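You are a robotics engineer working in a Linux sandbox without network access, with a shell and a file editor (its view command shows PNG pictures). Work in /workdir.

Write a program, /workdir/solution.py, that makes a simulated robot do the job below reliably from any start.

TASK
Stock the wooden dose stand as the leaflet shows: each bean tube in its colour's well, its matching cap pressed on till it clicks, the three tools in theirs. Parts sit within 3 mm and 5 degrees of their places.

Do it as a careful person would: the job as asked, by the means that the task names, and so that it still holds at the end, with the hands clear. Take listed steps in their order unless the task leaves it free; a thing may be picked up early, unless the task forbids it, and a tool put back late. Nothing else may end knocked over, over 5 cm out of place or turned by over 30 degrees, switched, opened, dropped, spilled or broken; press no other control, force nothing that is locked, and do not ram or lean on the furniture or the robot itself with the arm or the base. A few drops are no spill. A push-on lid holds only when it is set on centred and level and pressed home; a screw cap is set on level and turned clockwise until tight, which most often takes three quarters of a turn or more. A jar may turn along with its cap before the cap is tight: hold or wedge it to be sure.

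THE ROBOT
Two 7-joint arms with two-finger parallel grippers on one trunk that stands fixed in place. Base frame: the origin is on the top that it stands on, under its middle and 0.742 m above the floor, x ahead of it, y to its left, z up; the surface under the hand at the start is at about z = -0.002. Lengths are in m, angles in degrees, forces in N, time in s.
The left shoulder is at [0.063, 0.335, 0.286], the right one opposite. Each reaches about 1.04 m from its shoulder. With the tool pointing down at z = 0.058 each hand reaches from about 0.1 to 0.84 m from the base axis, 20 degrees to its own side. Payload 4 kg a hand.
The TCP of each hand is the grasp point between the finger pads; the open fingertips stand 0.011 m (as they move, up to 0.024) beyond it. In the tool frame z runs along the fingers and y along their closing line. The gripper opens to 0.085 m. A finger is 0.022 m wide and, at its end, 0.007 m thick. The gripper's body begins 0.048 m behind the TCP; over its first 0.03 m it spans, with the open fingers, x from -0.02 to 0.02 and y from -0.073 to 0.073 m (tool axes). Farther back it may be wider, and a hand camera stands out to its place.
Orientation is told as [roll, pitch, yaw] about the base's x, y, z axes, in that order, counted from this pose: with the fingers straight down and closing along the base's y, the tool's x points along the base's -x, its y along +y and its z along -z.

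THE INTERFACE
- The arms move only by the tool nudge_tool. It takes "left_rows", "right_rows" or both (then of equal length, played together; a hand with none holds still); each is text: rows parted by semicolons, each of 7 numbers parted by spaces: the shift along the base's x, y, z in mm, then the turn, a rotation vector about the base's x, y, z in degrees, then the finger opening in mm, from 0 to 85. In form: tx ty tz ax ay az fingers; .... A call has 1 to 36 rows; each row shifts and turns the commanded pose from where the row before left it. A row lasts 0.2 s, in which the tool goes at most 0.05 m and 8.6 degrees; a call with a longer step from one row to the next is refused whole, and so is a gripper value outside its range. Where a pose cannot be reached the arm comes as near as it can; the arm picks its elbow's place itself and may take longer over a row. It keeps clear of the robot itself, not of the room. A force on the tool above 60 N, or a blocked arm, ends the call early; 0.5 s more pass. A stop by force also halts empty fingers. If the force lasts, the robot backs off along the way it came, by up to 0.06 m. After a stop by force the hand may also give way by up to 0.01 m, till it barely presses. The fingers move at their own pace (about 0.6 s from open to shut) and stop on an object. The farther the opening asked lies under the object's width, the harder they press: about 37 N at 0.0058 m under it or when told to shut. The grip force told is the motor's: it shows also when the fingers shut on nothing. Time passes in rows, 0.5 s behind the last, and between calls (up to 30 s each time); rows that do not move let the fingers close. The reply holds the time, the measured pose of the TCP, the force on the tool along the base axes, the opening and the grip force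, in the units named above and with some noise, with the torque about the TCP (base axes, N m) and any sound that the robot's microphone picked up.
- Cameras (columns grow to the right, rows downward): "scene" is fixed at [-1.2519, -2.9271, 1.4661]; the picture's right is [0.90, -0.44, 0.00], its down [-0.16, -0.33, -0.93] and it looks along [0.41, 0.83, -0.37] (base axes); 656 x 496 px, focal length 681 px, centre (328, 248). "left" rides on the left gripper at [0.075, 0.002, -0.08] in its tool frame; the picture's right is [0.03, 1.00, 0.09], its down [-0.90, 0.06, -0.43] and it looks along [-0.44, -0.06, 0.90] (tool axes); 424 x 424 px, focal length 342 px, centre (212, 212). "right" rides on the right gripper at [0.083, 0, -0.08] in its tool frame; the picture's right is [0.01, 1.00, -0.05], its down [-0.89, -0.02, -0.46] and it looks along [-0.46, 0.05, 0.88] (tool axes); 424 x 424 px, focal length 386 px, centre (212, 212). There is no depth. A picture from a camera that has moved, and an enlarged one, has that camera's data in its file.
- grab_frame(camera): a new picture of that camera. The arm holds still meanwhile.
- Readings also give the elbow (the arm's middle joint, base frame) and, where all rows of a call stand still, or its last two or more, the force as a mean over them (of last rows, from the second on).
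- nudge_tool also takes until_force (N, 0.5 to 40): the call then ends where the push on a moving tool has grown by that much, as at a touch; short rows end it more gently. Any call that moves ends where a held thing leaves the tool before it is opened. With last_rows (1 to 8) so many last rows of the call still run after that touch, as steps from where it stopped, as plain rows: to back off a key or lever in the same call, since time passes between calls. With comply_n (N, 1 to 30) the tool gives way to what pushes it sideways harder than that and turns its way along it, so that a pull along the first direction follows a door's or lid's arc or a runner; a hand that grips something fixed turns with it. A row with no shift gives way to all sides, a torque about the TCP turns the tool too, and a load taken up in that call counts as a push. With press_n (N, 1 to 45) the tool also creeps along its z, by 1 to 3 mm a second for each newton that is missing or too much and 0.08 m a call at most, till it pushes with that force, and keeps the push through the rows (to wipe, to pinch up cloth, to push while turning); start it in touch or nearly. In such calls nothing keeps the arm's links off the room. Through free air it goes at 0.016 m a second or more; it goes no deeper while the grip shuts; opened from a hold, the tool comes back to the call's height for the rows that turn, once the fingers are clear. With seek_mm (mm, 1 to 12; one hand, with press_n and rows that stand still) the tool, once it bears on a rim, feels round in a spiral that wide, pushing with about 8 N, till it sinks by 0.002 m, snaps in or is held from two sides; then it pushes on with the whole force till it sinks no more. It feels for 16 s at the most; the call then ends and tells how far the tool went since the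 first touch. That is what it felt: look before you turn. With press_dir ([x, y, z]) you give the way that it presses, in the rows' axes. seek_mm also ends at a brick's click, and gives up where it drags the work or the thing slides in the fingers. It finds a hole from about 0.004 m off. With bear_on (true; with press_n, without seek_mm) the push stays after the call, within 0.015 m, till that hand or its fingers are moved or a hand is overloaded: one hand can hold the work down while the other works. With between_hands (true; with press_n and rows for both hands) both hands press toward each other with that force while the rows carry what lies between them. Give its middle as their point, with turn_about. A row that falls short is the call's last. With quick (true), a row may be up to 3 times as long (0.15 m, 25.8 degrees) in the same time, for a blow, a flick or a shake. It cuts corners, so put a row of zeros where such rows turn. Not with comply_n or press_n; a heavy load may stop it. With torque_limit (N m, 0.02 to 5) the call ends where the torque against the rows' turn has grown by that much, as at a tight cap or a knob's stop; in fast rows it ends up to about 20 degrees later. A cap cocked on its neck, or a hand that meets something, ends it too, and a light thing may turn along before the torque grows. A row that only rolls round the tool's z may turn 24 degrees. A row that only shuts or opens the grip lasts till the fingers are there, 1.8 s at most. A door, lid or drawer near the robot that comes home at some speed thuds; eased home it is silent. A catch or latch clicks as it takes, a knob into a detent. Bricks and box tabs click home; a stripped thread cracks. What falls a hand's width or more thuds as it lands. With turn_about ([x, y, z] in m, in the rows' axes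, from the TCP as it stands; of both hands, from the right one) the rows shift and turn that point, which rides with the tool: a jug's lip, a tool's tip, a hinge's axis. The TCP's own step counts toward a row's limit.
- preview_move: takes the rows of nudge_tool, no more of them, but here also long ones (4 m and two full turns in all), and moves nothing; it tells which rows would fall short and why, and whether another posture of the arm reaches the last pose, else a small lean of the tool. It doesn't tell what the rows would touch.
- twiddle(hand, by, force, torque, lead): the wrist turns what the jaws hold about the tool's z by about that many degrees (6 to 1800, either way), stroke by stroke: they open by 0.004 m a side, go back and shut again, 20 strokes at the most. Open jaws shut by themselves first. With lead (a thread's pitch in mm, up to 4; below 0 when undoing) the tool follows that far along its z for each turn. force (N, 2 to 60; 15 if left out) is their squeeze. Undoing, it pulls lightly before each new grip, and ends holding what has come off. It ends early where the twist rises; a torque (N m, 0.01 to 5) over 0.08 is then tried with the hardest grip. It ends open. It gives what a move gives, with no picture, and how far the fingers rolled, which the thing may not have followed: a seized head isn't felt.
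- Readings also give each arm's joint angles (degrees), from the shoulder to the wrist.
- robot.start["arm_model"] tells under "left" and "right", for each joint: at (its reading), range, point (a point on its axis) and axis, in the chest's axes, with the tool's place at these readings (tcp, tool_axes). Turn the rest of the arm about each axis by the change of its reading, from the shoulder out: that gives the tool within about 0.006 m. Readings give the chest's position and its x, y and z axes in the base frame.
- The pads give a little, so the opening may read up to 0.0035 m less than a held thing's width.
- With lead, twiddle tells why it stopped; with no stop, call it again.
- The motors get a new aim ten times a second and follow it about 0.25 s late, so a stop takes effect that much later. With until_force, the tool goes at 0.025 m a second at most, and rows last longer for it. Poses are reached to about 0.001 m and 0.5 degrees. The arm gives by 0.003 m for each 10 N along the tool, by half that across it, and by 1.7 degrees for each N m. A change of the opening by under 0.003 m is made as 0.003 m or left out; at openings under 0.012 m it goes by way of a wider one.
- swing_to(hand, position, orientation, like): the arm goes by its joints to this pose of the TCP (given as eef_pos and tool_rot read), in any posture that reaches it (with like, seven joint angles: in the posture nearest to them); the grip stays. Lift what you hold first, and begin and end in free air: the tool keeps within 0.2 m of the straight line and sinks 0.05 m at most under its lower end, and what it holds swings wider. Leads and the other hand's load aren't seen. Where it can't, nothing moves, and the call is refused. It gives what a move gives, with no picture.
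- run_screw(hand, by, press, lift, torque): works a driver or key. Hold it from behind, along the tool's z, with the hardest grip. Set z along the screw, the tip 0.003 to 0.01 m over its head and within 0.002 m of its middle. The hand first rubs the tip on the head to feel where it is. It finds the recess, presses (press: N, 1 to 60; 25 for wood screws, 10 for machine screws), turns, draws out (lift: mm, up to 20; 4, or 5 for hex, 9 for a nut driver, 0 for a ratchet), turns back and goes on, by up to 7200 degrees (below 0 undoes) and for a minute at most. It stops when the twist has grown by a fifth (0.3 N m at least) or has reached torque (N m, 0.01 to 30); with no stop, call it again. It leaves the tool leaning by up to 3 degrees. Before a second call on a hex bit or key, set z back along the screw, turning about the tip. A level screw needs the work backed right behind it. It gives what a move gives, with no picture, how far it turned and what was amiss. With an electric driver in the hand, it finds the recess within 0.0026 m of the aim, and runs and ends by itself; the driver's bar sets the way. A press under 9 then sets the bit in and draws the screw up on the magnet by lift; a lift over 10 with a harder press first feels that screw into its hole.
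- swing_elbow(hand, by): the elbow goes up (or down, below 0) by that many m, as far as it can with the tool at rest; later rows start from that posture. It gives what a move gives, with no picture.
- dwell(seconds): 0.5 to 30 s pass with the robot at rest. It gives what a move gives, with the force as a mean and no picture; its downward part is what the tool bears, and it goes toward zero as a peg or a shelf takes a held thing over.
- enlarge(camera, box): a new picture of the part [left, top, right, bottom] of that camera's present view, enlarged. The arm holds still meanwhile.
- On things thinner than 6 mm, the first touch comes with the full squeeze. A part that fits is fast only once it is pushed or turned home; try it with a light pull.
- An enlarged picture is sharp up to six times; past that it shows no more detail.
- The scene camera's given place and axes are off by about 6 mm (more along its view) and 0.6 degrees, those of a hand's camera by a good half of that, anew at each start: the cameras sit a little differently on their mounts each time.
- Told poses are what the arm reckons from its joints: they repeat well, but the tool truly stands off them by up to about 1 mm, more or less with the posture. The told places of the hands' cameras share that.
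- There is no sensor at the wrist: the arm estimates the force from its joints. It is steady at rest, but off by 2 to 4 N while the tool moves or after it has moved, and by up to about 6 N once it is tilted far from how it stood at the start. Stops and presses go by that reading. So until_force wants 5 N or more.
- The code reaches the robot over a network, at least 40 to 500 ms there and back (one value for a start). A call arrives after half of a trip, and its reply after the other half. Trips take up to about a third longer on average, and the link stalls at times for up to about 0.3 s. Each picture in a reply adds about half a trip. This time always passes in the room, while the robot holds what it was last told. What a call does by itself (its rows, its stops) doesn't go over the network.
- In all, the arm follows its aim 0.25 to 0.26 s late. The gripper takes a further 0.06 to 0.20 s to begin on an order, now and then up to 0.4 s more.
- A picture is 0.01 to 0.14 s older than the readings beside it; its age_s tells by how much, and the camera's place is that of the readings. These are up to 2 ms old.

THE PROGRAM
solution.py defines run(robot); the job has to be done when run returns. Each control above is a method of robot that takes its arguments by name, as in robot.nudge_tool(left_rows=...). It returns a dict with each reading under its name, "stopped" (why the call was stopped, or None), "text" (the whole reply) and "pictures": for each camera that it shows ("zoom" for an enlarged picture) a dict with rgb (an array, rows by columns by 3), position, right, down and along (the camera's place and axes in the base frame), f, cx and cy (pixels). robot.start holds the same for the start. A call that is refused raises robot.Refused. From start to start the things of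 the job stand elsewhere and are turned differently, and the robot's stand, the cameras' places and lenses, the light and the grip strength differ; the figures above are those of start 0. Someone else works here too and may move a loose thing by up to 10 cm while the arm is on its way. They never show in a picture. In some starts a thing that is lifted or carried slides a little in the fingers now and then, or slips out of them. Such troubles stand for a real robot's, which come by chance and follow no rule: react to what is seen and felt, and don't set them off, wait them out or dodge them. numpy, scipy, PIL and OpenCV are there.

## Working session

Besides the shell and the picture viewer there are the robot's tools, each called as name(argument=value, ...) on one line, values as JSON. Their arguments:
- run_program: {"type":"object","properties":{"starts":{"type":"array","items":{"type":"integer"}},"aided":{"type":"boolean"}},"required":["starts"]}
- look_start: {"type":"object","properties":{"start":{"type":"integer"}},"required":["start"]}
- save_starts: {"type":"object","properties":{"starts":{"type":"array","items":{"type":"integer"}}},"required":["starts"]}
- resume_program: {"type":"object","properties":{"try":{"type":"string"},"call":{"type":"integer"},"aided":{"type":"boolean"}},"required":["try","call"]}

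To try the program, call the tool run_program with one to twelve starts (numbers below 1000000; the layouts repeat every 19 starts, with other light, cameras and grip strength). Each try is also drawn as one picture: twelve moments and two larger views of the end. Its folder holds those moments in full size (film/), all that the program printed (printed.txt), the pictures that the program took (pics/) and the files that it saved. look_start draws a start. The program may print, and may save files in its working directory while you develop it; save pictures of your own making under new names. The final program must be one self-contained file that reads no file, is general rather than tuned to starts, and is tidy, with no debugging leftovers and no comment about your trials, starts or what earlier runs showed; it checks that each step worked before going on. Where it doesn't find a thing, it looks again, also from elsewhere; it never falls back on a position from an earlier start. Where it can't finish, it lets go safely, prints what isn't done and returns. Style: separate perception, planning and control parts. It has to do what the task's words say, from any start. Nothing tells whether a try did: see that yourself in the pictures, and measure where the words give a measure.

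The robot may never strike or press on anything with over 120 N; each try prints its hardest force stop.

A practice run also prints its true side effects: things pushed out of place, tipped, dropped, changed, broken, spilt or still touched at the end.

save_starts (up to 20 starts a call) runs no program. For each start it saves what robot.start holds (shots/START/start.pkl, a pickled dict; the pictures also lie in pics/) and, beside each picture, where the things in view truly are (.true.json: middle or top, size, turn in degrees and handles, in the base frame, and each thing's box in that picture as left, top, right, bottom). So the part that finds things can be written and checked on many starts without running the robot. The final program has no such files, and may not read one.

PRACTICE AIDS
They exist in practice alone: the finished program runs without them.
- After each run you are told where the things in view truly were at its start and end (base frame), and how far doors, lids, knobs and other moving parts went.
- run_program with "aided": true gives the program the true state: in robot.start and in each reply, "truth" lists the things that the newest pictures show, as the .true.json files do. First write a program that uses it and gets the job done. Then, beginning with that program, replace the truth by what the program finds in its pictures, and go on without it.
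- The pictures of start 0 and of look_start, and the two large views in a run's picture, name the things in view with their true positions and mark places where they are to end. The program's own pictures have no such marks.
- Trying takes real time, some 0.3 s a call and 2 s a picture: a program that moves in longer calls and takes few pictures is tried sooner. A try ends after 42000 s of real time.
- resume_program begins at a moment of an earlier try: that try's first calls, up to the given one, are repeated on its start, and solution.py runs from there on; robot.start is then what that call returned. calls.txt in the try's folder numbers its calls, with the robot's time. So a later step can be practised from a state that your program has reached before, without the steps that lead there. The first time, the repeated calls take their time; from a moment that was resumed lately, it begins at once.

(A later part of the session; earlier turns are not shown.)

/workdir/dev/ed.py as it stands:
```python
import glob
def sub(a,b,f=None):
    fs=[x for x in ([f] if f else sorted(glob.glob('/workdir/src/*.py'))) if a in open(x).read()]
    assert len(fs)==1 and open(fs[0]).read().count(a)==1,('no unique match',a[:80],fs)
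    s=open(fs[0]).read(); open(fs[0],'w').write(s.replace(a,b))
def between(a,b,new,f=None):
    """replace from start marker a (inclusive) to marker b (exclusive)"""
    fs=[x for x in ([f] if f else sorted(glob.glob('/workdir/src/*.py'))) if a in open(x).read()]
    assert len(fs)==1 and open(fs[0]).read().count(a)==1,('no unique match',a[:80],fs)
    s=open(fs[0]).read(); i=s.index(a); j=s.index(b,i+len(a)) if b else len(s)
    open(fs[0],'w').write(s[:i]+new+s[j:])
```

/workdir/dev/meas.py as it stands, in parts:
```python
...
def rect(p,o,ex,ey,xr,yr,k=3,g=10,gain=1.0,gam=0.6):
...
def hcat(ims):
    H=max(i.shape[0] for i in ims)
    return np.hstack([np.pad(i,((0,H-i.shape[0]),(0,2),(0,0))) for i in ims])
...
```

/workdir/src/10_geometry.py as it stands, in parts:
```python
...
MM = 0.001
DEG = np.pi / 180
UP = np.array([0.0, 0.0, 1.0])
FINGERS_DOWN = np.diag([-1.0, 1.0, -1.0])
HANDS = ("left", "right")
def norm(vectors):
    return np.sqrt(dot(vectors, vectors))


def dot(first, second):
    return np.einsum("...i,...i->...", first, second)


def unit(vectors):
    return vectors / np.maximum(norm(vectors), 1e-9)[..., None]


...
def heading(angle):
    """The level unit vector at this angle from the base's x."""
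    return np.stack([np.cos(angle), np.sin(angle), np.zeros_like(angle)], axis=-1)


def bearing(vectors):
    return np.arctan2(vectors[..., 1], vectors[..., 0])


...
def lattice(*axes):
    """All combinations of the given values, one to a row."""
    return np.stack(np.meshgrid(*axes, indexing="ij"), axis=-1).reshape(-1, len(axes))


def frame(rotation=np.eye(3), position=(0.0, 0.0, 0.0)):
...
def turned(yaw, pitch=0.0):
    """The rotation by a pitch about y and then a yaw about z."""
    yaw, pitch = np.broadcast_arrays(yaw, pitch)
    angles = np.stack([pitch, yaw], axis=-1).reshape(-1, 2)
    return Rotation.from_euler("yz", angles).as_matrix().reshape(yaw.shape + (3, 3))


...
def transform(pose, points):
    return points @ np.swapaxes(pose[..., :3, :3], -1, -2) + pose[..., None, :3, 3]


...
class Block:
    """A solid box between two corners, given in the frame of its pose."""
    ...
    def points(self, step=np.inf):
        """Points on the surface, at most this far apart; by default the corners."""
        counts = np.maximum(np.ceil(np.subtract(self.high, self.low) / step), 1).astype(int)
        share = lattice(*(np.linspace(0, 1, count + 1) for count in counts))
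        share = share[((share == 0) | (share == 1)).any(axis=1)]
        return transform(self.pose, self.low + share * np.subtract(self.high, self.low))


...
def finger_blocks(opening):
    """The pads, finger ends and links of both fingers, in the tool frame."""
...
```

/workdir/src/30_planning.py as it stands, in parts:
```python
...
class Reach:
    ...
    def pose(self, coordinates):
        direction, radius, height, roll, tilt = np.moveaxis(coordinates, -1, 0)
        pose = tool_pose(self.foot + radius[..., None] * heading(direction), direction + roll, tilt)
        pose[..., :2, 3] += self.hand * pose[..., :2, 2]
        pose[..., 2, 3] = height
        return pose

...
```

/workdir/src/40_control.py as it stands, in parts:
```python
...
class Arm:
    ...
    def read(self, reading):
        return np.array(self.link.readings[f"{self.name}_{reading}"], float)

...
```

```bash
cd /workdir; for R in $(ls -d runs/* | tail -8); do echo $R; sed -n 4p $R/log.txt | cut -c1-200; grep -v "None$" $R/log.txt | cut -c1-200; awk '/elbow/{for(i=1;i<NF;i++) if($i=="elbow" && $(i+1)!=$(i+2)) printf "%s>%s ",$(i+1),$(i+2)}' $R/log.txt; echo; done
```

```text
runs/009_start0
left [0.3  0.16 0.39] slack 15 elbow 0.004 0.004 [29.7 -2.4 -5.1 93.7 -0.3 88.9 55.2] None
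real 82.21385478973389
0.098>0.031 0.102>0.031 
runs/009_start11
left [0.3  0.16 0.39] slack 15 elbow 0.071 0.003 [30.8 -2.5 -4.  93.7 -0.3 89.1 55.2] None
right [ 0.38 -0.18  0.42] slack 14 elbow 0.005 0.005 [ 3.130e+01  7.700e+00  1.000e-01  7.780e+01  7.300e+00  9.790e+01
real 90.45738387107849
0.071>0.003 0.056>0.013 0.068>0.016 0.089>0.027 
runs/009_start12
left [0.3  0.16 0.39] slack 15 elbow 0.003 0.003 [  9.   -2.3 -24.7  93.3  -0.8  88.8  56.3] None
left [0.59 0.24 0.4 ] slack 17 elbow 0.013 0.013 [  9.1  24.7  -4.4  56.4   3.2  93.3 -11.9] stopped in row 7 (left hand): the arm was blocked (upper arm on something outside); the commanded pose is n
real 104.28262567520142
0.060>0.016 0.088>0.027 0.062>0.024 0.083>0.020 0.089>0.027 
runs/009_start14
left [0.3  0.16 0.39] slack 15 elbow 0.005 0.005 [  4.4  -2.3 -29.   93.3  -1.   88.7  56.8] None
real 104.29427599906921
0.089>0.021 0.094>0.031 0.061>0.010 0.069>0.013 
runs/009_start16
left [0.3  0.16 0.39] slack 15 elbow 0.024 0.004 [30.  -2.8 -4.8 93.9  0.  88.7 55.2] None
real 130.12562584877014
0.024>0.004 0.082>0.027 0.094>0.027 
runs/009_start4
left [0.3  0.16 0.39] slack 15 elbow 0.009 0.009 [45.9 -3.  10.3 94.1  0.3 88.8 54.7] None
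real 91.65933322906494
0.051>0.008 0.062>0.014 0.059>0.018 
runs/009_start5
left [0.3  0.16 0.39] slack 15 elbow 0.002 0.007 [ -85.5    3.2 -120.8   92.8    2.7   88.6   54.4] None
real 104.68488073348999
0.002>0.007 0.114>0.012 0.103>0.031 0.085>0.027 
runs/009_start6
left [0.3  0.16 0.39] slack 15 elbow 0.006 0.006 [38.8 -2.7  3.4 93.8  0.2 89.1 54.7] None
real 85.3684298992157
0.051>0.018 0.101>0.032 
```

```bash
cd /workdir
sed -n 3,12p runs/009_start5/log.txt | cut -c1-130;  sed -n 4,12p runs/009_start12/log.txt | cut -c1-130; cat > src/20_perception.py <<'E'
# ==================================================================================================
# Perception
# ==================================================================================================

def sample(image, pixels):
    """The image's values at these pixels, interpolated; zero outside of it."""
    flat = pixels.reshape(-1, 2).astype(np.float32)
    padded = np.vstack([flat, np.zeros((1024 - len(flat) % 1024, 2), np.float32)])
    values = cv2.remap(image, padded.reshape(-1, 1024, 2), None, cv2.INTER_LINEAR)
    values = values.reshape((-1,) + image.shape[2:])[:len(flat)]
    return values.reshape(pixels.shape[:-1] + image.shape[2:])


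def blur(image, sigma):
    return cv2.GaussianBlur(image, (0, 0), sigma)


def ramp(values, low, high):
    """Zero at low, one at high, and level beyond them."""
    return np.clip((values - low) / (high - low), 0, 1)


def camera_pose(picture):
    axes = np.column_stack([picture["right"], picture["down"], picture["along"]])
    return frame(Rotation.from_matrix(axes).as_matrix(), picture["position"])


def join_quarters(whole, quarters):
    """One picture of double size from four enlarged quarters, each exposed like the whole."""
    rgb = cv2.resize(whole["rgb"], None, fx=2, fy=2).astype(np.float32)
    height, width = whole["rgb"].shape[:2]
    for (row, column), quarter in zip(itertools.product((0, height), (0, width)), quarters):
        tile = rgb[row:row + height, column:column + width]
        tile[:] = quarter["rgb"] * np.median((tile + 1) / (quarter["rgb"] + 1.0), axis=(0, 1))
    return {**whole, "rgb": rgb, **{key: 2 * whole[key] for key in ("f", "cx", "cy")}}


class View:
    """A picture from a hand's camera, and where the camera was."""

    def __init__(self, picture, hand, mount, opening):
        self.hand = hand
        self.rgb = np.asarray(picture["rgb"], np.float32)
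        self.focal = picture["f"]
        self.centre = np.array([picture["cx"], picture["cy"]]) - 0.5
        self.told = self.pose = camera_pose(picture)
        self.open = np.zeros(self.rgb.shape[:2], np.float32)
        self.open[3:-3, 3:-3] = 1
        for block in finger_blocks(opening):
            corners = self.project(transform(self.told @ np.linalg.inv(mount), block.points()))
            cv2.fillConvexPoly(self.open, cv2.convexHull(corners.astype(np.int32)), 0)

    @property
    def eye(self):
        return self.pose[:3, 3]

    def project(self, points):
        local = (points - self.eye) @ self.pose[:3, :3]
        return self.centre + self.focal * local[..., :2] / np.maximum(local[..., 2:], 0.01)

    def rays(self, pixels):
        plane = (pixels - self.centre) / self.focal
        return unit(np.concatenate([plane, np.ones_like(plane[..., :1])], -1) @ self.pose[:3, :3].T)

    def pixel_size(self, point):
        return max((point - self.eye) @ self.pose[:3, 2], 0.01) / self.focal

    def shows(self, points):
        return sample(self.open, self.project(points)) > 0.99

    def colours(self, points):
        return sample(self.rgb, self.project(points))


E
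cat > dev/load.py <<'E'
import glob,pickle,sys,time
for _f in sorted(glob.glob('/workdir/src/*.py')): exec(compile(open(_f).read(),_f,'exec'))
np.set_printoptions(suppress=True,linewidth=200)
def load(f):
    d=pickle.load(open(f,'rb')); st=d['start']
    mounts={h:np.linalg.inv(frame(Rotation.from_euler('xyz',st[h+'_tool_rot'],degrees=True).as_matrix()@FINGERS_DOWN,st[h+'_eef_pos']))@camera_pose(st['pictures'][h]) for h in HANDS}
    d['mounts']=mounts
    return d,[View(join_quarters(v['pics'][0],v['pics'][1:]),v['hand'],mounts[v['hand']],0.085) for v in d['views']]
def mosaic(views,z,step=0.002):
    xs=np.arange(0.85,-0.1,-step); ys=np.arange(0.7,-0.65,-step)
    P=lattice(xs,ys,[z]).reshape(len(xs),len(ys),3)
    A=np.array([np.where(v.shows(P)[...,None],v.colours(P),np.nan) for v in views])
    import warnings; warnings.simplefilter('ignore')
    return np.nan_to_num(np.nanmedian(A,0))
def save(ims,cols,f='/workdir/dev/s.png',gain=1.4):
    ims=[np.clip(i*gain,0,255).astype(np.uint8) for i in ims]
    ims=[np.dstack([i]*3) if i.ndim==2 else i for i in ims]
    H=max(i.shape[0] for i in ims); W=max(i.shape[1] for i in ims)
    ims=[np.pad(i,((0,H-i.shape[0]),(0,W-i.shape[1]),(0,0))) for i in ims]
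    while len(ims)%cols: ims.append(ims[0]*0)
    cv2.imwrite(f,np.vstack([np.hstack(ims[i:i+cols]) for i in range(0,len(ims),cols)])[...,::-1])
E
cd dev; rm s.png; python3 - <<'E'
from load import *
ims=[]
for s in (12,14,6):
    d,V=load(f'../runs/009_start{s}/survey.pkl'); ims.append(mosaic(V,-0.005,0.0022))
    print(s,len(d['truth']),[(t['name'],t['centre'],t['size']) for t in d['truth'] if t['name'] not in('bean tube','tube cap','bean mister','grinder brush','dosing funnel','dose stand','leaflet','tube holder')])
    if s==12: K=V
ims+=[cv2.resize(K[i].rgb,(432,432),interpolation=cv2.INTER_AREA) for i in (1,2,11)]
save(ims,3)
E
```

```text
None
left [0.3  0.16 0.39] slack 15 elbow 0.002 0.007 [ -85.5    3.2 -120.8   92.8    2.7   88.6   54.4] None
left [0.31 0.28 0.4 ] slack 11 elbow 0.114 0.012 [17.1 -8.2  5.1 97.   0.7 91.2 77.8] None
left [0.38 0.2  0.42] slack 11 elbow 0.003 0.003 [ 20.3   9.    2.6  76.5  -4.6 101.  146.8] None
left [0.45 0.17 0.42] slack 19 elbow 0.010 0.010 [ 26.5  12.8  13.6  71.9 -10.9  93.8  75.9] None
left [0.24 0.14 0.42] slack 8 elbow 0.009 0.009 [ 41.5 -11.3   1.9  96.2  -5.8  89.9  50.1] None
left [0.35 0.24 0.42] slack 11 elbow 0.008 0.008 [ 22.6  -6.8   2.7  92.6   2.8  87.  -19.8] None
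left [0.59 0.24 0.4 ] slack 17 elbow 0.006 0.006 [13.7 28.3  7.3 52.3 -2.6 94.6 -7.5] None
left [0.38 0.18 0.42] slack 14 elbow 0.007 0.007 [  44.3    7.4   15.7   78.5    5.4   97.5 -113.1] None
left [0.31 0.   0.24] slack 20 elbow 0.013 0.013 [  60.7   18.1   10.5   97.8   -3.6   64.5 -139.1] None
left [0.3  0.16 0.39] slack 15 elbow 0.003 0.003 [  9.   -2.3 -24.7  93.3  -0.8  88.8  56.3] None
left [0.31 0.28 0.4 ] slack 11 elbow 0.007 0.007 [-0.7 -8.1 -9.5 96.7 -1.3 91.2 81.4] None
left [0.38 0.2  0.42] slack 11 elbow 0.021 0.021 [  6.3   9.9 -14.9  75.9  -2.2 101.  143.5] None
left [0.45 0.17 0.42] slack 19 elbow 0.013 0.013 [12.1 13.3 -5.9 71.3 -6.5 93.2 71.9] None
left [0.24 0.14 0.42] slack 8 elbow 0.022 0.022 [ 20.  -11.3 -14.   95.9  -9.4  90.4  55.6] None
left [0.35 0.24 0.42] slack 11 elbow 0.009 0.009 [  2.9  -6.7 -13.8  92.4   0.4  86.4 -16.9] None
left [0.59 0.24 0.4 ] slack 17 elbow 0.013 0.013 [  9.1  24.7  -4.4  56.4   3.2  93.3 -11.9] stopped in row 7 (left hand): the arm
left [0.38 0.18 0.42] slack 14 elbow 0.003 0.003 [  34.5    7.4    3.6   78.1    7.    97.6 -114.9] None
left [0.31 0.   0.24] slack 20 elbow 0.013 0.013 [  49.8   18.3   -4.    97.2    1.5   64.7 -144.1] None
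12 21 [('copper hopper', [0.268, -0.435, 0.027], [0.097, 0.097, 0.069])]
14 21 [('copper hopper', [0.387, -0.391, 0.029], [0.089, 0.089, 0.063])]
6 23 [('copper hopper', [0.398, -0.286, 0.029], [0.092, 0.092, 0.065]), ('mill drawer', [0.324, -0.496, 0.015], [0.061, 0.126, 0.036]), ('hopper lid', [0.523, -0.383, 0.008], [0.092, 0.09, 0.023])]
```

View /workdir/dev/s.png

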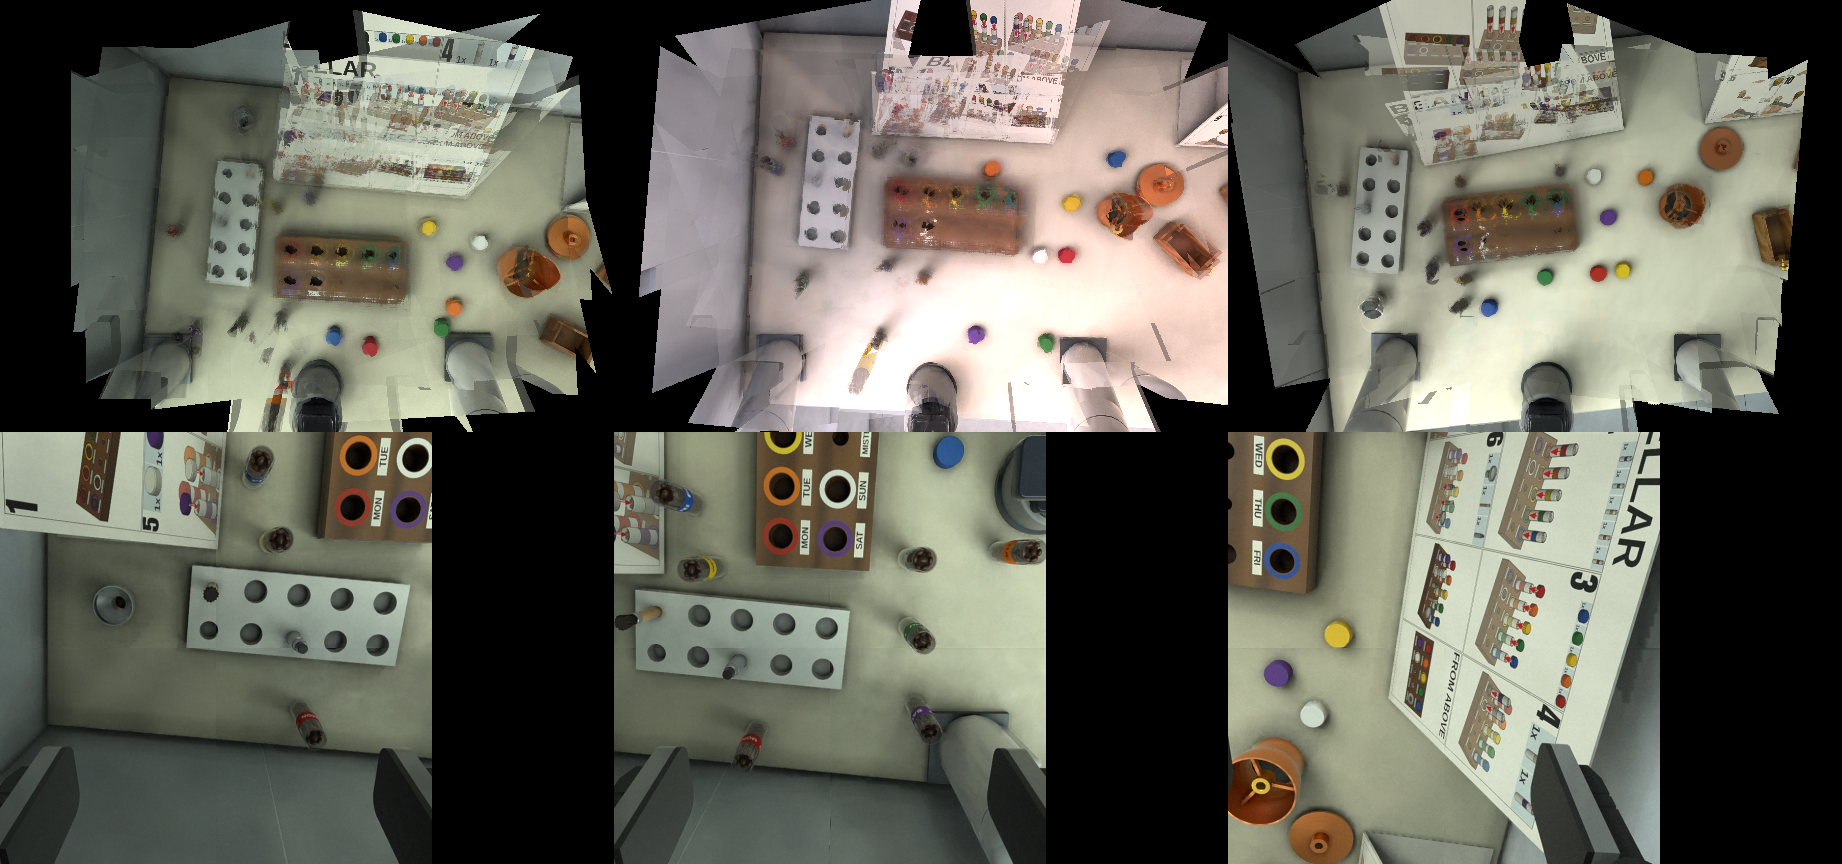

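```bash
cd /workdir
cd dev; rm s.png; python3 - <<'E'
from meas import *
P=pickle.load(open('../runs/004_start0/pics.pkl','rb'))
Q=pickle.load(open('../runs/007_start0/pics.pkl','rb'))
ims=[]
for p,o,w,h in ((P[13],[0.407,0.047,-0.002],25,112),(P[12],[0.366,0.229,0.004],20,112),(P[7],[0.469,0.169,0.004],20,112),(P[8],[0.586,0.17,-0.002],32,112),(Q[5],[0.3362,-0.1461,0.047],22,112)):
    d=np.array(o)-p['position']; d[2]=0; d/=np.linalg.norm(d)
    ims.append(rect(p,o,[d[1],-d[0],0],[0,0,1],(-w,w),(-12,h),k=6,g=5,gam=0.8,gain=1.2))
    e=p['position']-o; print(np.degrees(np.arctan2(e[2]-0.05,np.hypot(*e[:2]))))
cv2.imwrite('s.png',hcat(ims))
E
```

```text
26.481751043194937
13.996083726124999
35.898915272714945
26.92638633394391
23.536571897311912
```

View /workdir/dev/s.png

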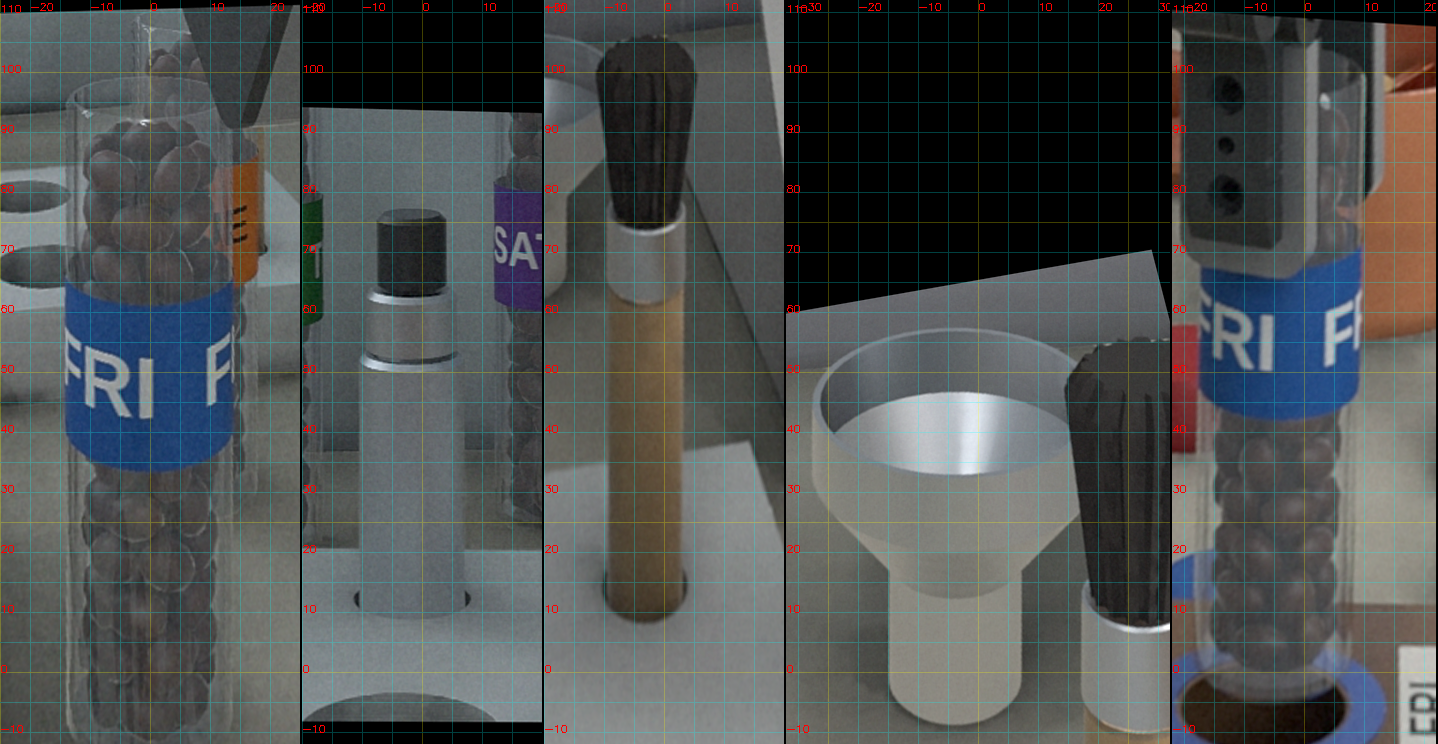

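```bash
cd /workdir; cat > src/15_kit.py <<'E'
# ==================================================================================================
# The kit, at its nominal size; the true size is measured on the stand
# ==================================================================================================

@dataclass(frozen=True)
class Shape:
    """A round part: sections (material, bottom, top, lower radius, upper radius) in mm."""
    name: str
    sections: tuple

    @cached_property
    def profile(self):
        return np.array([section[1:] for section in self.sections]) * MM

    @cached_property
    def materials(self):
        return [section[0] for section in self.sections]

    @cached_property
    def height(self):
        return self.profile[:, 1].max()

    @cached_property
    def radius(self):
        return self.profile[:, 2:].max()


TUBE = Shape("tube", (("glass", 0, 45, 13.3, 13.3), ("beans", 3, 45, 11, 11),
                      ("colour", 45, 72, 13.5, 13.5), ("beans", 72, 91, 11, 11),
                      ("glass", 72, 100.5, 13.3, 13.3)))
CAP = Shape("cap", (("colour", 0, 16.3, 16.6, 16.6),))
MISTER = Shape("mister", (("metal", 0, 56.5, 8.6, 8.6), ("metal", 56.5, 67.5, 7.2, 7.2),
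                          ("black", 67.5, 80.4, 5.6, 5.6)))
BRUSH = Shape("brush", (("wood", 0, 69, 6.05, 6.05), ("metal", 69, 80.5, 6.6, 6.6),
                        ("black", 80.5, 106, 6.2, 8.4)))
FUNNEL = Shape("funnel", (("metal", 0, 21, 11.05, 11.05), ("metal", 21, 36, 11.05, 24),
                          ("metal", 36, 48, 24, 24)))

STAND_SIZE = np.array([0.134, 0.287, 0.0412])
WELLS = lattice([0.0317, -0.0317], 0.0548 * np.arange(2, -3, -1), [0.0])
WELL_RADII = np.array([14.1] * 7 + [9.1, 6.7, 12.0]) * MM
RINGED_WELLS = 7
RING_RADII = (0.01475, 0.0207)


@dataclass
class Stand:
    """The dose stand: the middle of its top, with x toward the back row."""
    pose: np.ndarray
    scale: float = 1.0

    @property
    def wells(self):
        return transform(self.pose, WELLS * self.scale)

    @property
    def table_height(self):
        return self.pose[2, 3] - STAND_SIZE[2] * self.scale

    @property
    def block(self):
        size = STAND_SIZE * self.scale
        return Block(self.pose, size * (-0.5, -0.5, -1), size * (0.5, 0.5, 0))


@dataclass
class Part:
    """A part where it was last seen: the middle of its foot, and its axis from foot to top."""
    shape: Shape
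    scale: float
    foot: np.ndarray
    axis: np.ndarray
    well: int = -1

    def at(self, height):
        """The point on the axis at this nominal height."""
        return self.foot + height * self.scale * self.axis

    @property
    def middle(self):
        return self.at(self.shape.height / 2)

    def moved(self, pose):
        return replace(self, foot=pose[:3, :3] @ self.foot + pose[:3, 3],
                       axis=pose[:3, :3] @ self.axis)


E
python3 - <<'E'
import sys; sys.path.insert(0,'dev')
from ed import *
sub('''    def colours(self, points):
        return sample(self.rgb, self.project(points))
''','''    def colours(self, points):
        return sample(self.rgb, self.project(points))

    @cached_property
    def log_rgb(self):
        return np.log(blur(self.rgb, 0.7) + 25)

    @cached_property
    def edge_field(self):
        """At each pixel the doubled direction across the edge there, as long as it is distinct."""
        smooth = blur(self.log_rgb, 0.8)
        gx, gy = (cv2.Sobel(smooth, -1, *order, scale=1 / 8) for order in ((1, 0), (0, 1)))
        xx, xy, yy = (blur(dot(a, b), 1.3) for a, b in ((gx, gx), (gx, gy), (gy, gy)))
        floor = 0.012 ** 2 + 3 * np.median(xx + yy)
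        return np.dstack([xx - yy, 2 * xy]) / (xx + yy + floor)[..., None]

    def edge_support(self, points, tangents):
        """From -1 to 1: how well an edge runs along each tangent."""
        pixels = self.project(points)
        u, v = np.moveaxis(unit(self.project(points + MM * tangents) - pixels), -1, 0)
        return dot(sample(self.edge_field, pixels), np.stack([v * v - u * u, -2 * u * v], -1))

    def edge_offsets(self, points, tangents, window):
        """The direction across each expected edge, how far off it is seen, and how distinctly."""
        across = unit(np.cross(tangents, points - self.eye))
        pixel = self.pixel_size(points.mean(axis=0))
        steps = np.linspace(-1, 1, 41) * max(window, 2.5 * pixel)
        lines = points[:, None] + steps[:, None] * across[:, None]
        values = sum(sample(self.log_rgb, self.project(lines + slide * pixel * tangents[:, None]))
                     for slide in (-2, -1, 0, 1, 2)) / 5
        sigma = max(1.0, 0.5 * pixel / (steps[1] - steps[0]))
        slope = norm(ndimage.gaussian_filter1d(values, sigma, 1, order=1, mode="nearest"))
        contrast = slope * max(sigma, 1.4 * pixel / (steps[1] - steps[0])) * 2.5
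        peaks = slope == ndimage.maximum_filter1d(slope, 3, 1)
        peaks[:, [0, 1, -2, -1]] = False
        merit = peaks * contrast / (contrast + 0.25) * np.exp(-(steps / steps[-1]) ** 2)
        best, rows = merit.argmax(axis=1), np.arange(len(points))
        distinct = ramp(contrast[rows, best], 0.03, 0.3) * peaks[rows, best]
        return across, steps[best], distinct * self.shows(lines[rows, best])
''')
E
cat > src/21_stand.py <<'E'
def robust_step(jacobian, offsets, weights, tolerance, spread, taken):
    """The parameter step that explains the offsets; all steps together stay near the spread."""
    step = np.zeros(jacobian.shape[1])
    for widening in (4, 2, 1, 1):
        trust = weights / (1 + ((offsets - jacobian @ step) / (tolerance * widening)) ** 2)
        weighted = jacobian.T * trust / MM ** 2
        step = np.linalg.solve(weighted @ jacobian + np.diag(spread ** -2.0),
                               weighted @ offsets - taken / spread ** 2)
    return step


def overlay(views, points):
    """The median colour of these points over the views that show them; NaN where none does."""
    layers = np.sort([np.where(view.shows(points)[..., None], view.colours(points), np.nan)
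                      for view in views], axis=0)
    middle = np.isfinite(layers).sum(axis=0, keepdims=True) // 2
    return np.take_along_axis(layers, middle, axis=0)[0]


def level_grid(area, step, height):
    xs, ys = (np.arange(low, high + step / 2, step) for low, high in area)
    return lattice(xs, ys, [height]).reshape(len(xs), len(ys), 3)


WORK_AREA = ((-0.04, 0.8), (-0.6, 0.62))


def find_stand(views):
    """Matches the pattern of dark wells on the table as seen from above; None if there is none."""
    step = 2.5 * MM
    grid = level_grid(WORK_AREA, step, STAND_SIZE[2] - 4 * MM)
    above = overlay(views, grid).max(axis=-1)
    above = np.log(np.nan_to_num(above, nan=np.nanmedian(above)) + 15)
    above -= blur(above, 6)
    patch = level_grid(((-0.15, 0.15),) * 2, step, 0.0)
    best, stand = 0.45, None
    for yaw in np.arange(-180, 180, 2) * DEG:
        gaps = norm(patch[:, :, None] - WELLS @ turned(yaw).T) - WELL_RADII
        pattern = ramp(gaps.min(axis=-1), -step, step).astype(np.float32)
        pattern -= blur(pattern, 6)
        match = cv2.filter2D(above, -1, pattern)
        energy = cv2.filter2D(above ** 2, -1, (gaps.min(axis=-1) < 0.02).astype(np.float32))
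        match /= np.sqrt((np.maximum(energy, 0) + 10) * np.sum(pattern ** 2))
        if match.max() > best:
            best = match.max()
            stand = Stand(frame(turned(yaw), grid.reshape(-1, 3)[match.argmax()]))
    return stand


def well_edges(stand, view, window, hidden_by=()):
    """Measures the edges of the rings and of the plain wells in one view."""
    circles = [(well, radius) for well in range(RINGED_WELLS) for radius in RING_RADII]
    circles += [(well, WELL_RADII[well]) for well in range(RINGED_WELLS, len(WELLS))]
    around = heading(np.arange(0, 360, 7.5) * DEG)
    points = np.vstack([stand.wells[well] + radius * stand.scale * around
                        for well, radius in circles])
    tangents = np.tile(np.cross(UP, around), (len(circles), 1))
    across, offsets, weights = view.edge_offsets(points, tangents, window)
    return points, across, offsets, weights


def stand_jacobian(stand, points, across):
    """How edges move with the stand's x, y, yaw, height and size."""
    lever = points - stand.pose[:3, 3]
    return np.column_stack([across[:, :2], np.cross(lever, across)[:, 2], across[:, 2],
                            dot(lever, across)])


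def stepped_stand(stand, x, y, yaw, height, growth=0.0):
    return Stand(frame(turned(yaw) @ stand.pose[:3, :3], stand.pose[:3, 3] + (x, y, height)),
                 stand.scale * (1 + growth))


def calibrate(views, stand):
    """Fits the stand and each camera's error to all views; corrects the views' poses."""
    spread = np.r_[0.02, 0.02, 0.1, 0.02, 0.05, np.tile([3 * MM] * 3 + [0.4 * DEG] * 3, 2)]
    taken = np.zeros(len(spread))
    views = [view for view in views if view.shows(stand.wells).sum() >= 3]
    for window in np.array([7, 6, 5, 4, 3, 3, 2, 2]) * MM:
        rows = []
        for view in views:
            points, across, offsets, weights = well_edges(stand, view, window)
            camera = np.zeros((len(points), len(HANDS), 2, 3))
            motion = np.stack([across, np.cross(points - view.eye, across)], axis=1)
            camera[:, HANDS.index(view.hand)] = -motion @ view.pose[:3, :3]
            rows.append(np.column_stack([stand_jacobian(stand, points, across),
                                         camera.reshape(len(points), -1), offsets, weights]))
        rows = np.vstack(rows)
        step = robust_step(rows[:, :-2], rows[:, -2], rows[:, -1] / 5, window / 3, spread, taken)
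        taken += step
        stand = stepped_stand(stand, *step[:5])
        errors = {hand: frame(Rotation.from_rotvec(error[3:]).as_matrix(), error[:3])
                  for hand, error in zip(HANDS, taken[5:].reshape(-1, 6))}
        for view in views:
            view.pose = view.told @ errors[view.hand]
    return stand, errors


E
cd dev; python3 - <<'E'
from load import *
for s in (0,4,5,6,11,12,14,16):
    d,V=load(f'../runs/009_start{s}/survey.pkl'); t=time.time()
    st=find_stand(V); t1=time.time()-t
    T=[t for t in d['truth'] if t['name']=='dose stand']
    c=st.pose[:3,3].copy()
    st,E=calibrate(V,st)
    print(s,'%.1f %.1f'%(t1,time.time()-t),c.round(3),st.pose[:3,3].round(4),round(bearing(st.pose[:3,0])/DEG,1),round(st.scale,4),round(st.table_height,4),[(t['centre'],t['yaw']+90,t['size'][0]/0.287,t['foot_top_z']) for t in T])
    print('    ',*[np.r_[E[h][:3,3]*1000,Rotation.from_matrix(E[h][:3,:3]).as_rotvec()/DEG].round(2) for h in HANDS])
    o=[]
    for v in V:
        if v.shows(st.wells).sum()>=3:
            p,a,f,w=well_edges(st,v,0.002); o.append(np.median(np.abs(f[w>0.5]))*1000)
    print('    ',np.round(o,2))
E
```

```text
0 2.5 3.7 [ 0.31  -0.038  0.037] [ 0.3115 -0.0374  0.0407] -0.2 0.9946 -0.0002 [([0.305, -0.037, 0.019], 0.0, 1.0, [-0.002, 0.04])]
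     [-3.54  2.53 -4.31  0.29 -0.17 -0.18] [-1.96  6.09  2.25  0.2  -0.01  0.06]
     [0.5 0.5 0.6 0.8 0.8 0.5 0.4 0.5 0.4 0.3 0.3 0.3 0.3 0.5 0.4 0.3 0.4 0.3 0.3]
4 2.5 3.4 [0.32  0.042 0.037] [0.3201 0.0433 0.041 ] -0.7 0.9763 0.0007 []
     [ 1.04  0.87  6.06  0.27  0.28 -0.02] [-4.26  1.03  2.32 -0.03  0.05 -0.36]
     [0.3  0.3  0.3  0.3  0.4  0.3  0.3  0.1  0.25 0.1  0.3  0.3  0.3  0.35 0.5  0.1 ]
5 2.5 3.6 [0.325 0.035 0.037] [0.3246 0.0339 0.0414] -2.3 1.017 -0.0005 [([0.318, 0.034, 0.02], -2.0, 1.024390243902439, [-0.002, 0.041])]
     [-1.56 -0.5  -0.4  -0.2   0.17  0.02] [ 1.52  4.27 -3.97 -0.16  0.03 -0.1 ]
     [0.2  0.3  0.3  0.3  0.3  0.4  0.3  0.1  0.2  0.2  0.4  0.45 0.3  0.5  0.5  0.4  0.2  0.3  0.3 ]
6 2.4 3.3 [0.358 0.08  0.037] [0.3595 0.0815 0.0371] 6.4 0.9712 -0.0029 [([0.354, 0.081, 0.017], 6.0, 0.9790940766550524, [-0.003, 0.037])]
     [ 2.56  2.79  0.12 -0.23 -0.21 -0.17] [-1.2   1.64 -3.26  0.02  0.05  0.13]
     [0.5 0.5 0.5 0.5 0.6 0.6 0.2 0.4 0.3 0.3 0.4 0.3 0.1 0.1 0.1 0.2]
11 2.4 3.4 [0.325 0.055 0.037] [0.3251 0.0563 0.0359] -5.6 1.0294 -0.0065 []
     [-1.62 -0.6   4.04 -0.27 -0.05 -0.15] [ 4.62 -0.2  -6.82 -0.07 -0.21  0.31]
     [0.5 0.5 0.5 0.5 0.7 0.6 0.2 0.2 0.4 0.4 0.3 0.4 0.3 0.2 0.3 0.2 0.2]
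12 2.5 3.7 [ 0.268 -0.045  0.037] [ 0.2684 -0.0463  0.0338] -2.9 0.9674 -0.0061 [([0.262, -0.046, 0.012], -3.0, 0.9756097560975612, [-0.008, 0.033])]
     [-2.66  4.78 -1.72  0.3  -0.22  0.03] [ 5.    1.57 -0.04 -0.22 -0.02  0.09]
     [0.3 0.4 0.4 0.5 0.4 0.2 0.2 0.3 0.1 0.4 0.4 0.3 0.5 0.5 0.7 0.4 0.6 0.2 0.3]
14 2.4 3.5 [ 0.378 -0.043  0.037] [ 0.3767 -0.0419  0.0394] -3.0 1.0135 -0.0023 [([0.37, -0.041, 0.019], -3.0, 1.0174216027874565, [-0.002, 0.04])]
     [-0.09  3.09  3.18 -0.01  0.32  0.43] [ 1.97  0.4   0.49  0.32  0.04 -0.21]
     [0.5 0.5 0.3 0.4 0.6 0.5 0.4 0.4 0.2 0.3 0.3 0.4 0.2 0.5 0.4 0.1 0.3 0.2]
16 2.6 3.9 [ 0.295 -0.02   0.037] [ 0.2969 -0.0202  0.04  ] -9.7 1.0206 -0.0021 [([0.291, -0.019, 0.017], -10.0, 1.0313588850174216, [-0.005, 0.038])]
     [-1.66  3.57 -3.42 -0.24  0.45 -0.51] [ 5.89  4.55 -1.25  0.6  -0.21  0.22]
     [0.6 0.6 0.6 0.8 0.8 0.8 0.6 0.5 0.6 0.5 0.5 0.5 0.5 0.6 0.7 0.7 0.5 0.9 0.5 0.5]
```

```bash
cd /workdir && ls -la . src dev runs | head -120
```

```text
.:
total 56
drwxr-xr-x  8 agent agent  4096 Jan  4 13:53 .
drwxr-xr-x 22 root  root   4096 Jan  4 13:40 ..
drwxr-xr-x  2 agent agent  4096 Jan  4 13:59 dev
drwxr-xr-x  2 agent agent  4096 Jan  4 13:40 pics
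drwxr-xr-x 16 agent agent  4096 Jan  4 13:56 runs
drwxr-xr-x 29 agent agent  4096 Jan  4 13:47 shots
-rw-r--r--  1 agent agent 19641 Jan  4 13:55 solution.py
drwxr-xr-x  2 agent agent  4096 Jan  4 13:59 src
drwxr-xr-x  3 agent agent  4096 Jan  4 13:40 start0

dev:
total 10852
drwxr-xr-x 2 agent agent    4096 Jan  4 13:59 .
drwxr-xr-x 8 agent agent    4096 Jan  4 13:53 ..
-rw-r--r-- 1 agent agent     727 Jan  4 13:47 cmp.py
-rw-r--r-- 1 agent agent     692 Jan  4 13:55 ed.py
-rw-r--r-- 1 agent agent    2222 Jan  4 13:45 lib0.py
-rw-r--r-- 1 agent agent    1342 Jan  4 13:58 load.py
-rw-r--r-- 1 agent agent 3004469 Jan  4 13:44 m0.png
-rw-r--r-- 1 agent agent 2956333 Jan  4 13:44 m1.png
-rw-r--r-- 1 agent agent 3662175 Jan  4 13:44 m2.png
-rw-r--r-- 1 agent agent    3703 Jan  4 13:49 meas.py
-rw-r--r-- 1 agent agent     916 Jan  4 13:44 mont.py
-rw-r--r-- 1 agent agent 1440397 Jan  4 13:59 s.png
-rw-r--r-- 1 agent agent     732 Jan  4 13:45 sheet.py
-rw-r--r-- 1 agent agent    1984 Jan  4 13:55 survey_run.py

runs:
total 64
drwxr-xr-x 16 agent agent 4096 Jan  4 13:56 .
drwxr-xr-x  8 agent agent 4096 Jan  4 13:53 ..
drwxr-xr-x  3 agent agent 4096 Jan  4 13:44 002_start1
drwxr-xr-x  4 agent agent 4096 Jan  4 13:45 003_start0
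drwxr-xr-x  4 agent agent 4096 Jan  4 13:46 004_start0
drwxr-xr-x  4 agent agent 4096 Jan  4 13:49 006_start0
drwxr-xr-x  4 agent agent 4096 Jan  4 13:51 007_start0
drwxr-xr-x  4 agent agent 4096 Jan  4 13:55 008_start5
drwxr-xr-x  4 agent agent 4096 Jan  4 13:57 009_start0
drwxr-xr-x  4 agent agent 4096 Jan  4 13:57 009_start11
drwxr-xr-x  4 agent agent 4096 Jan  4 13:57 009_start12
drwxr-xr-x  4 agent agent 4096 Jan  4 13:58 009_start14
drwxr-xr-x  4 agent agent 4096 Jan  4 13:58 009_start16
drwxr-xr-x  4 agent agent 4096 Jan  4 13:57 009_start4
drwxr-xr-x  4 agent agent 4096 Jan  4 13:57 009_start5
drwxr-xr-x  4 agent agent 4096 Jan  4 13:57 009_start6

src:
total 52
drwxr-xr-x 2 agent agent 4096 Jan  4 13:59 .
drwxr-xr-x 8 agent agent 4096 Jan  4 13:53 ..
-rw-r--r-- 1 agent agent 5943 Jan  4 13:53 10_geometry.py
-rw-r--r-- 1 agent agent 2858 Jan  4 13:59 15_kit.py
-rw-r--r-- 1 agent agent 5210 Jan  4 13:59 20_perception.py
-rw-r--r-- 1 agent agent 4739 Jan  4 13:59 21_stand.py
-rw-r--r-- 1 agent agent 8467 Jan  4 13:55 30_planning.py
-rw-r--r-- 1 agent agent 3247 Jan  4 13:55 40_control.py
```

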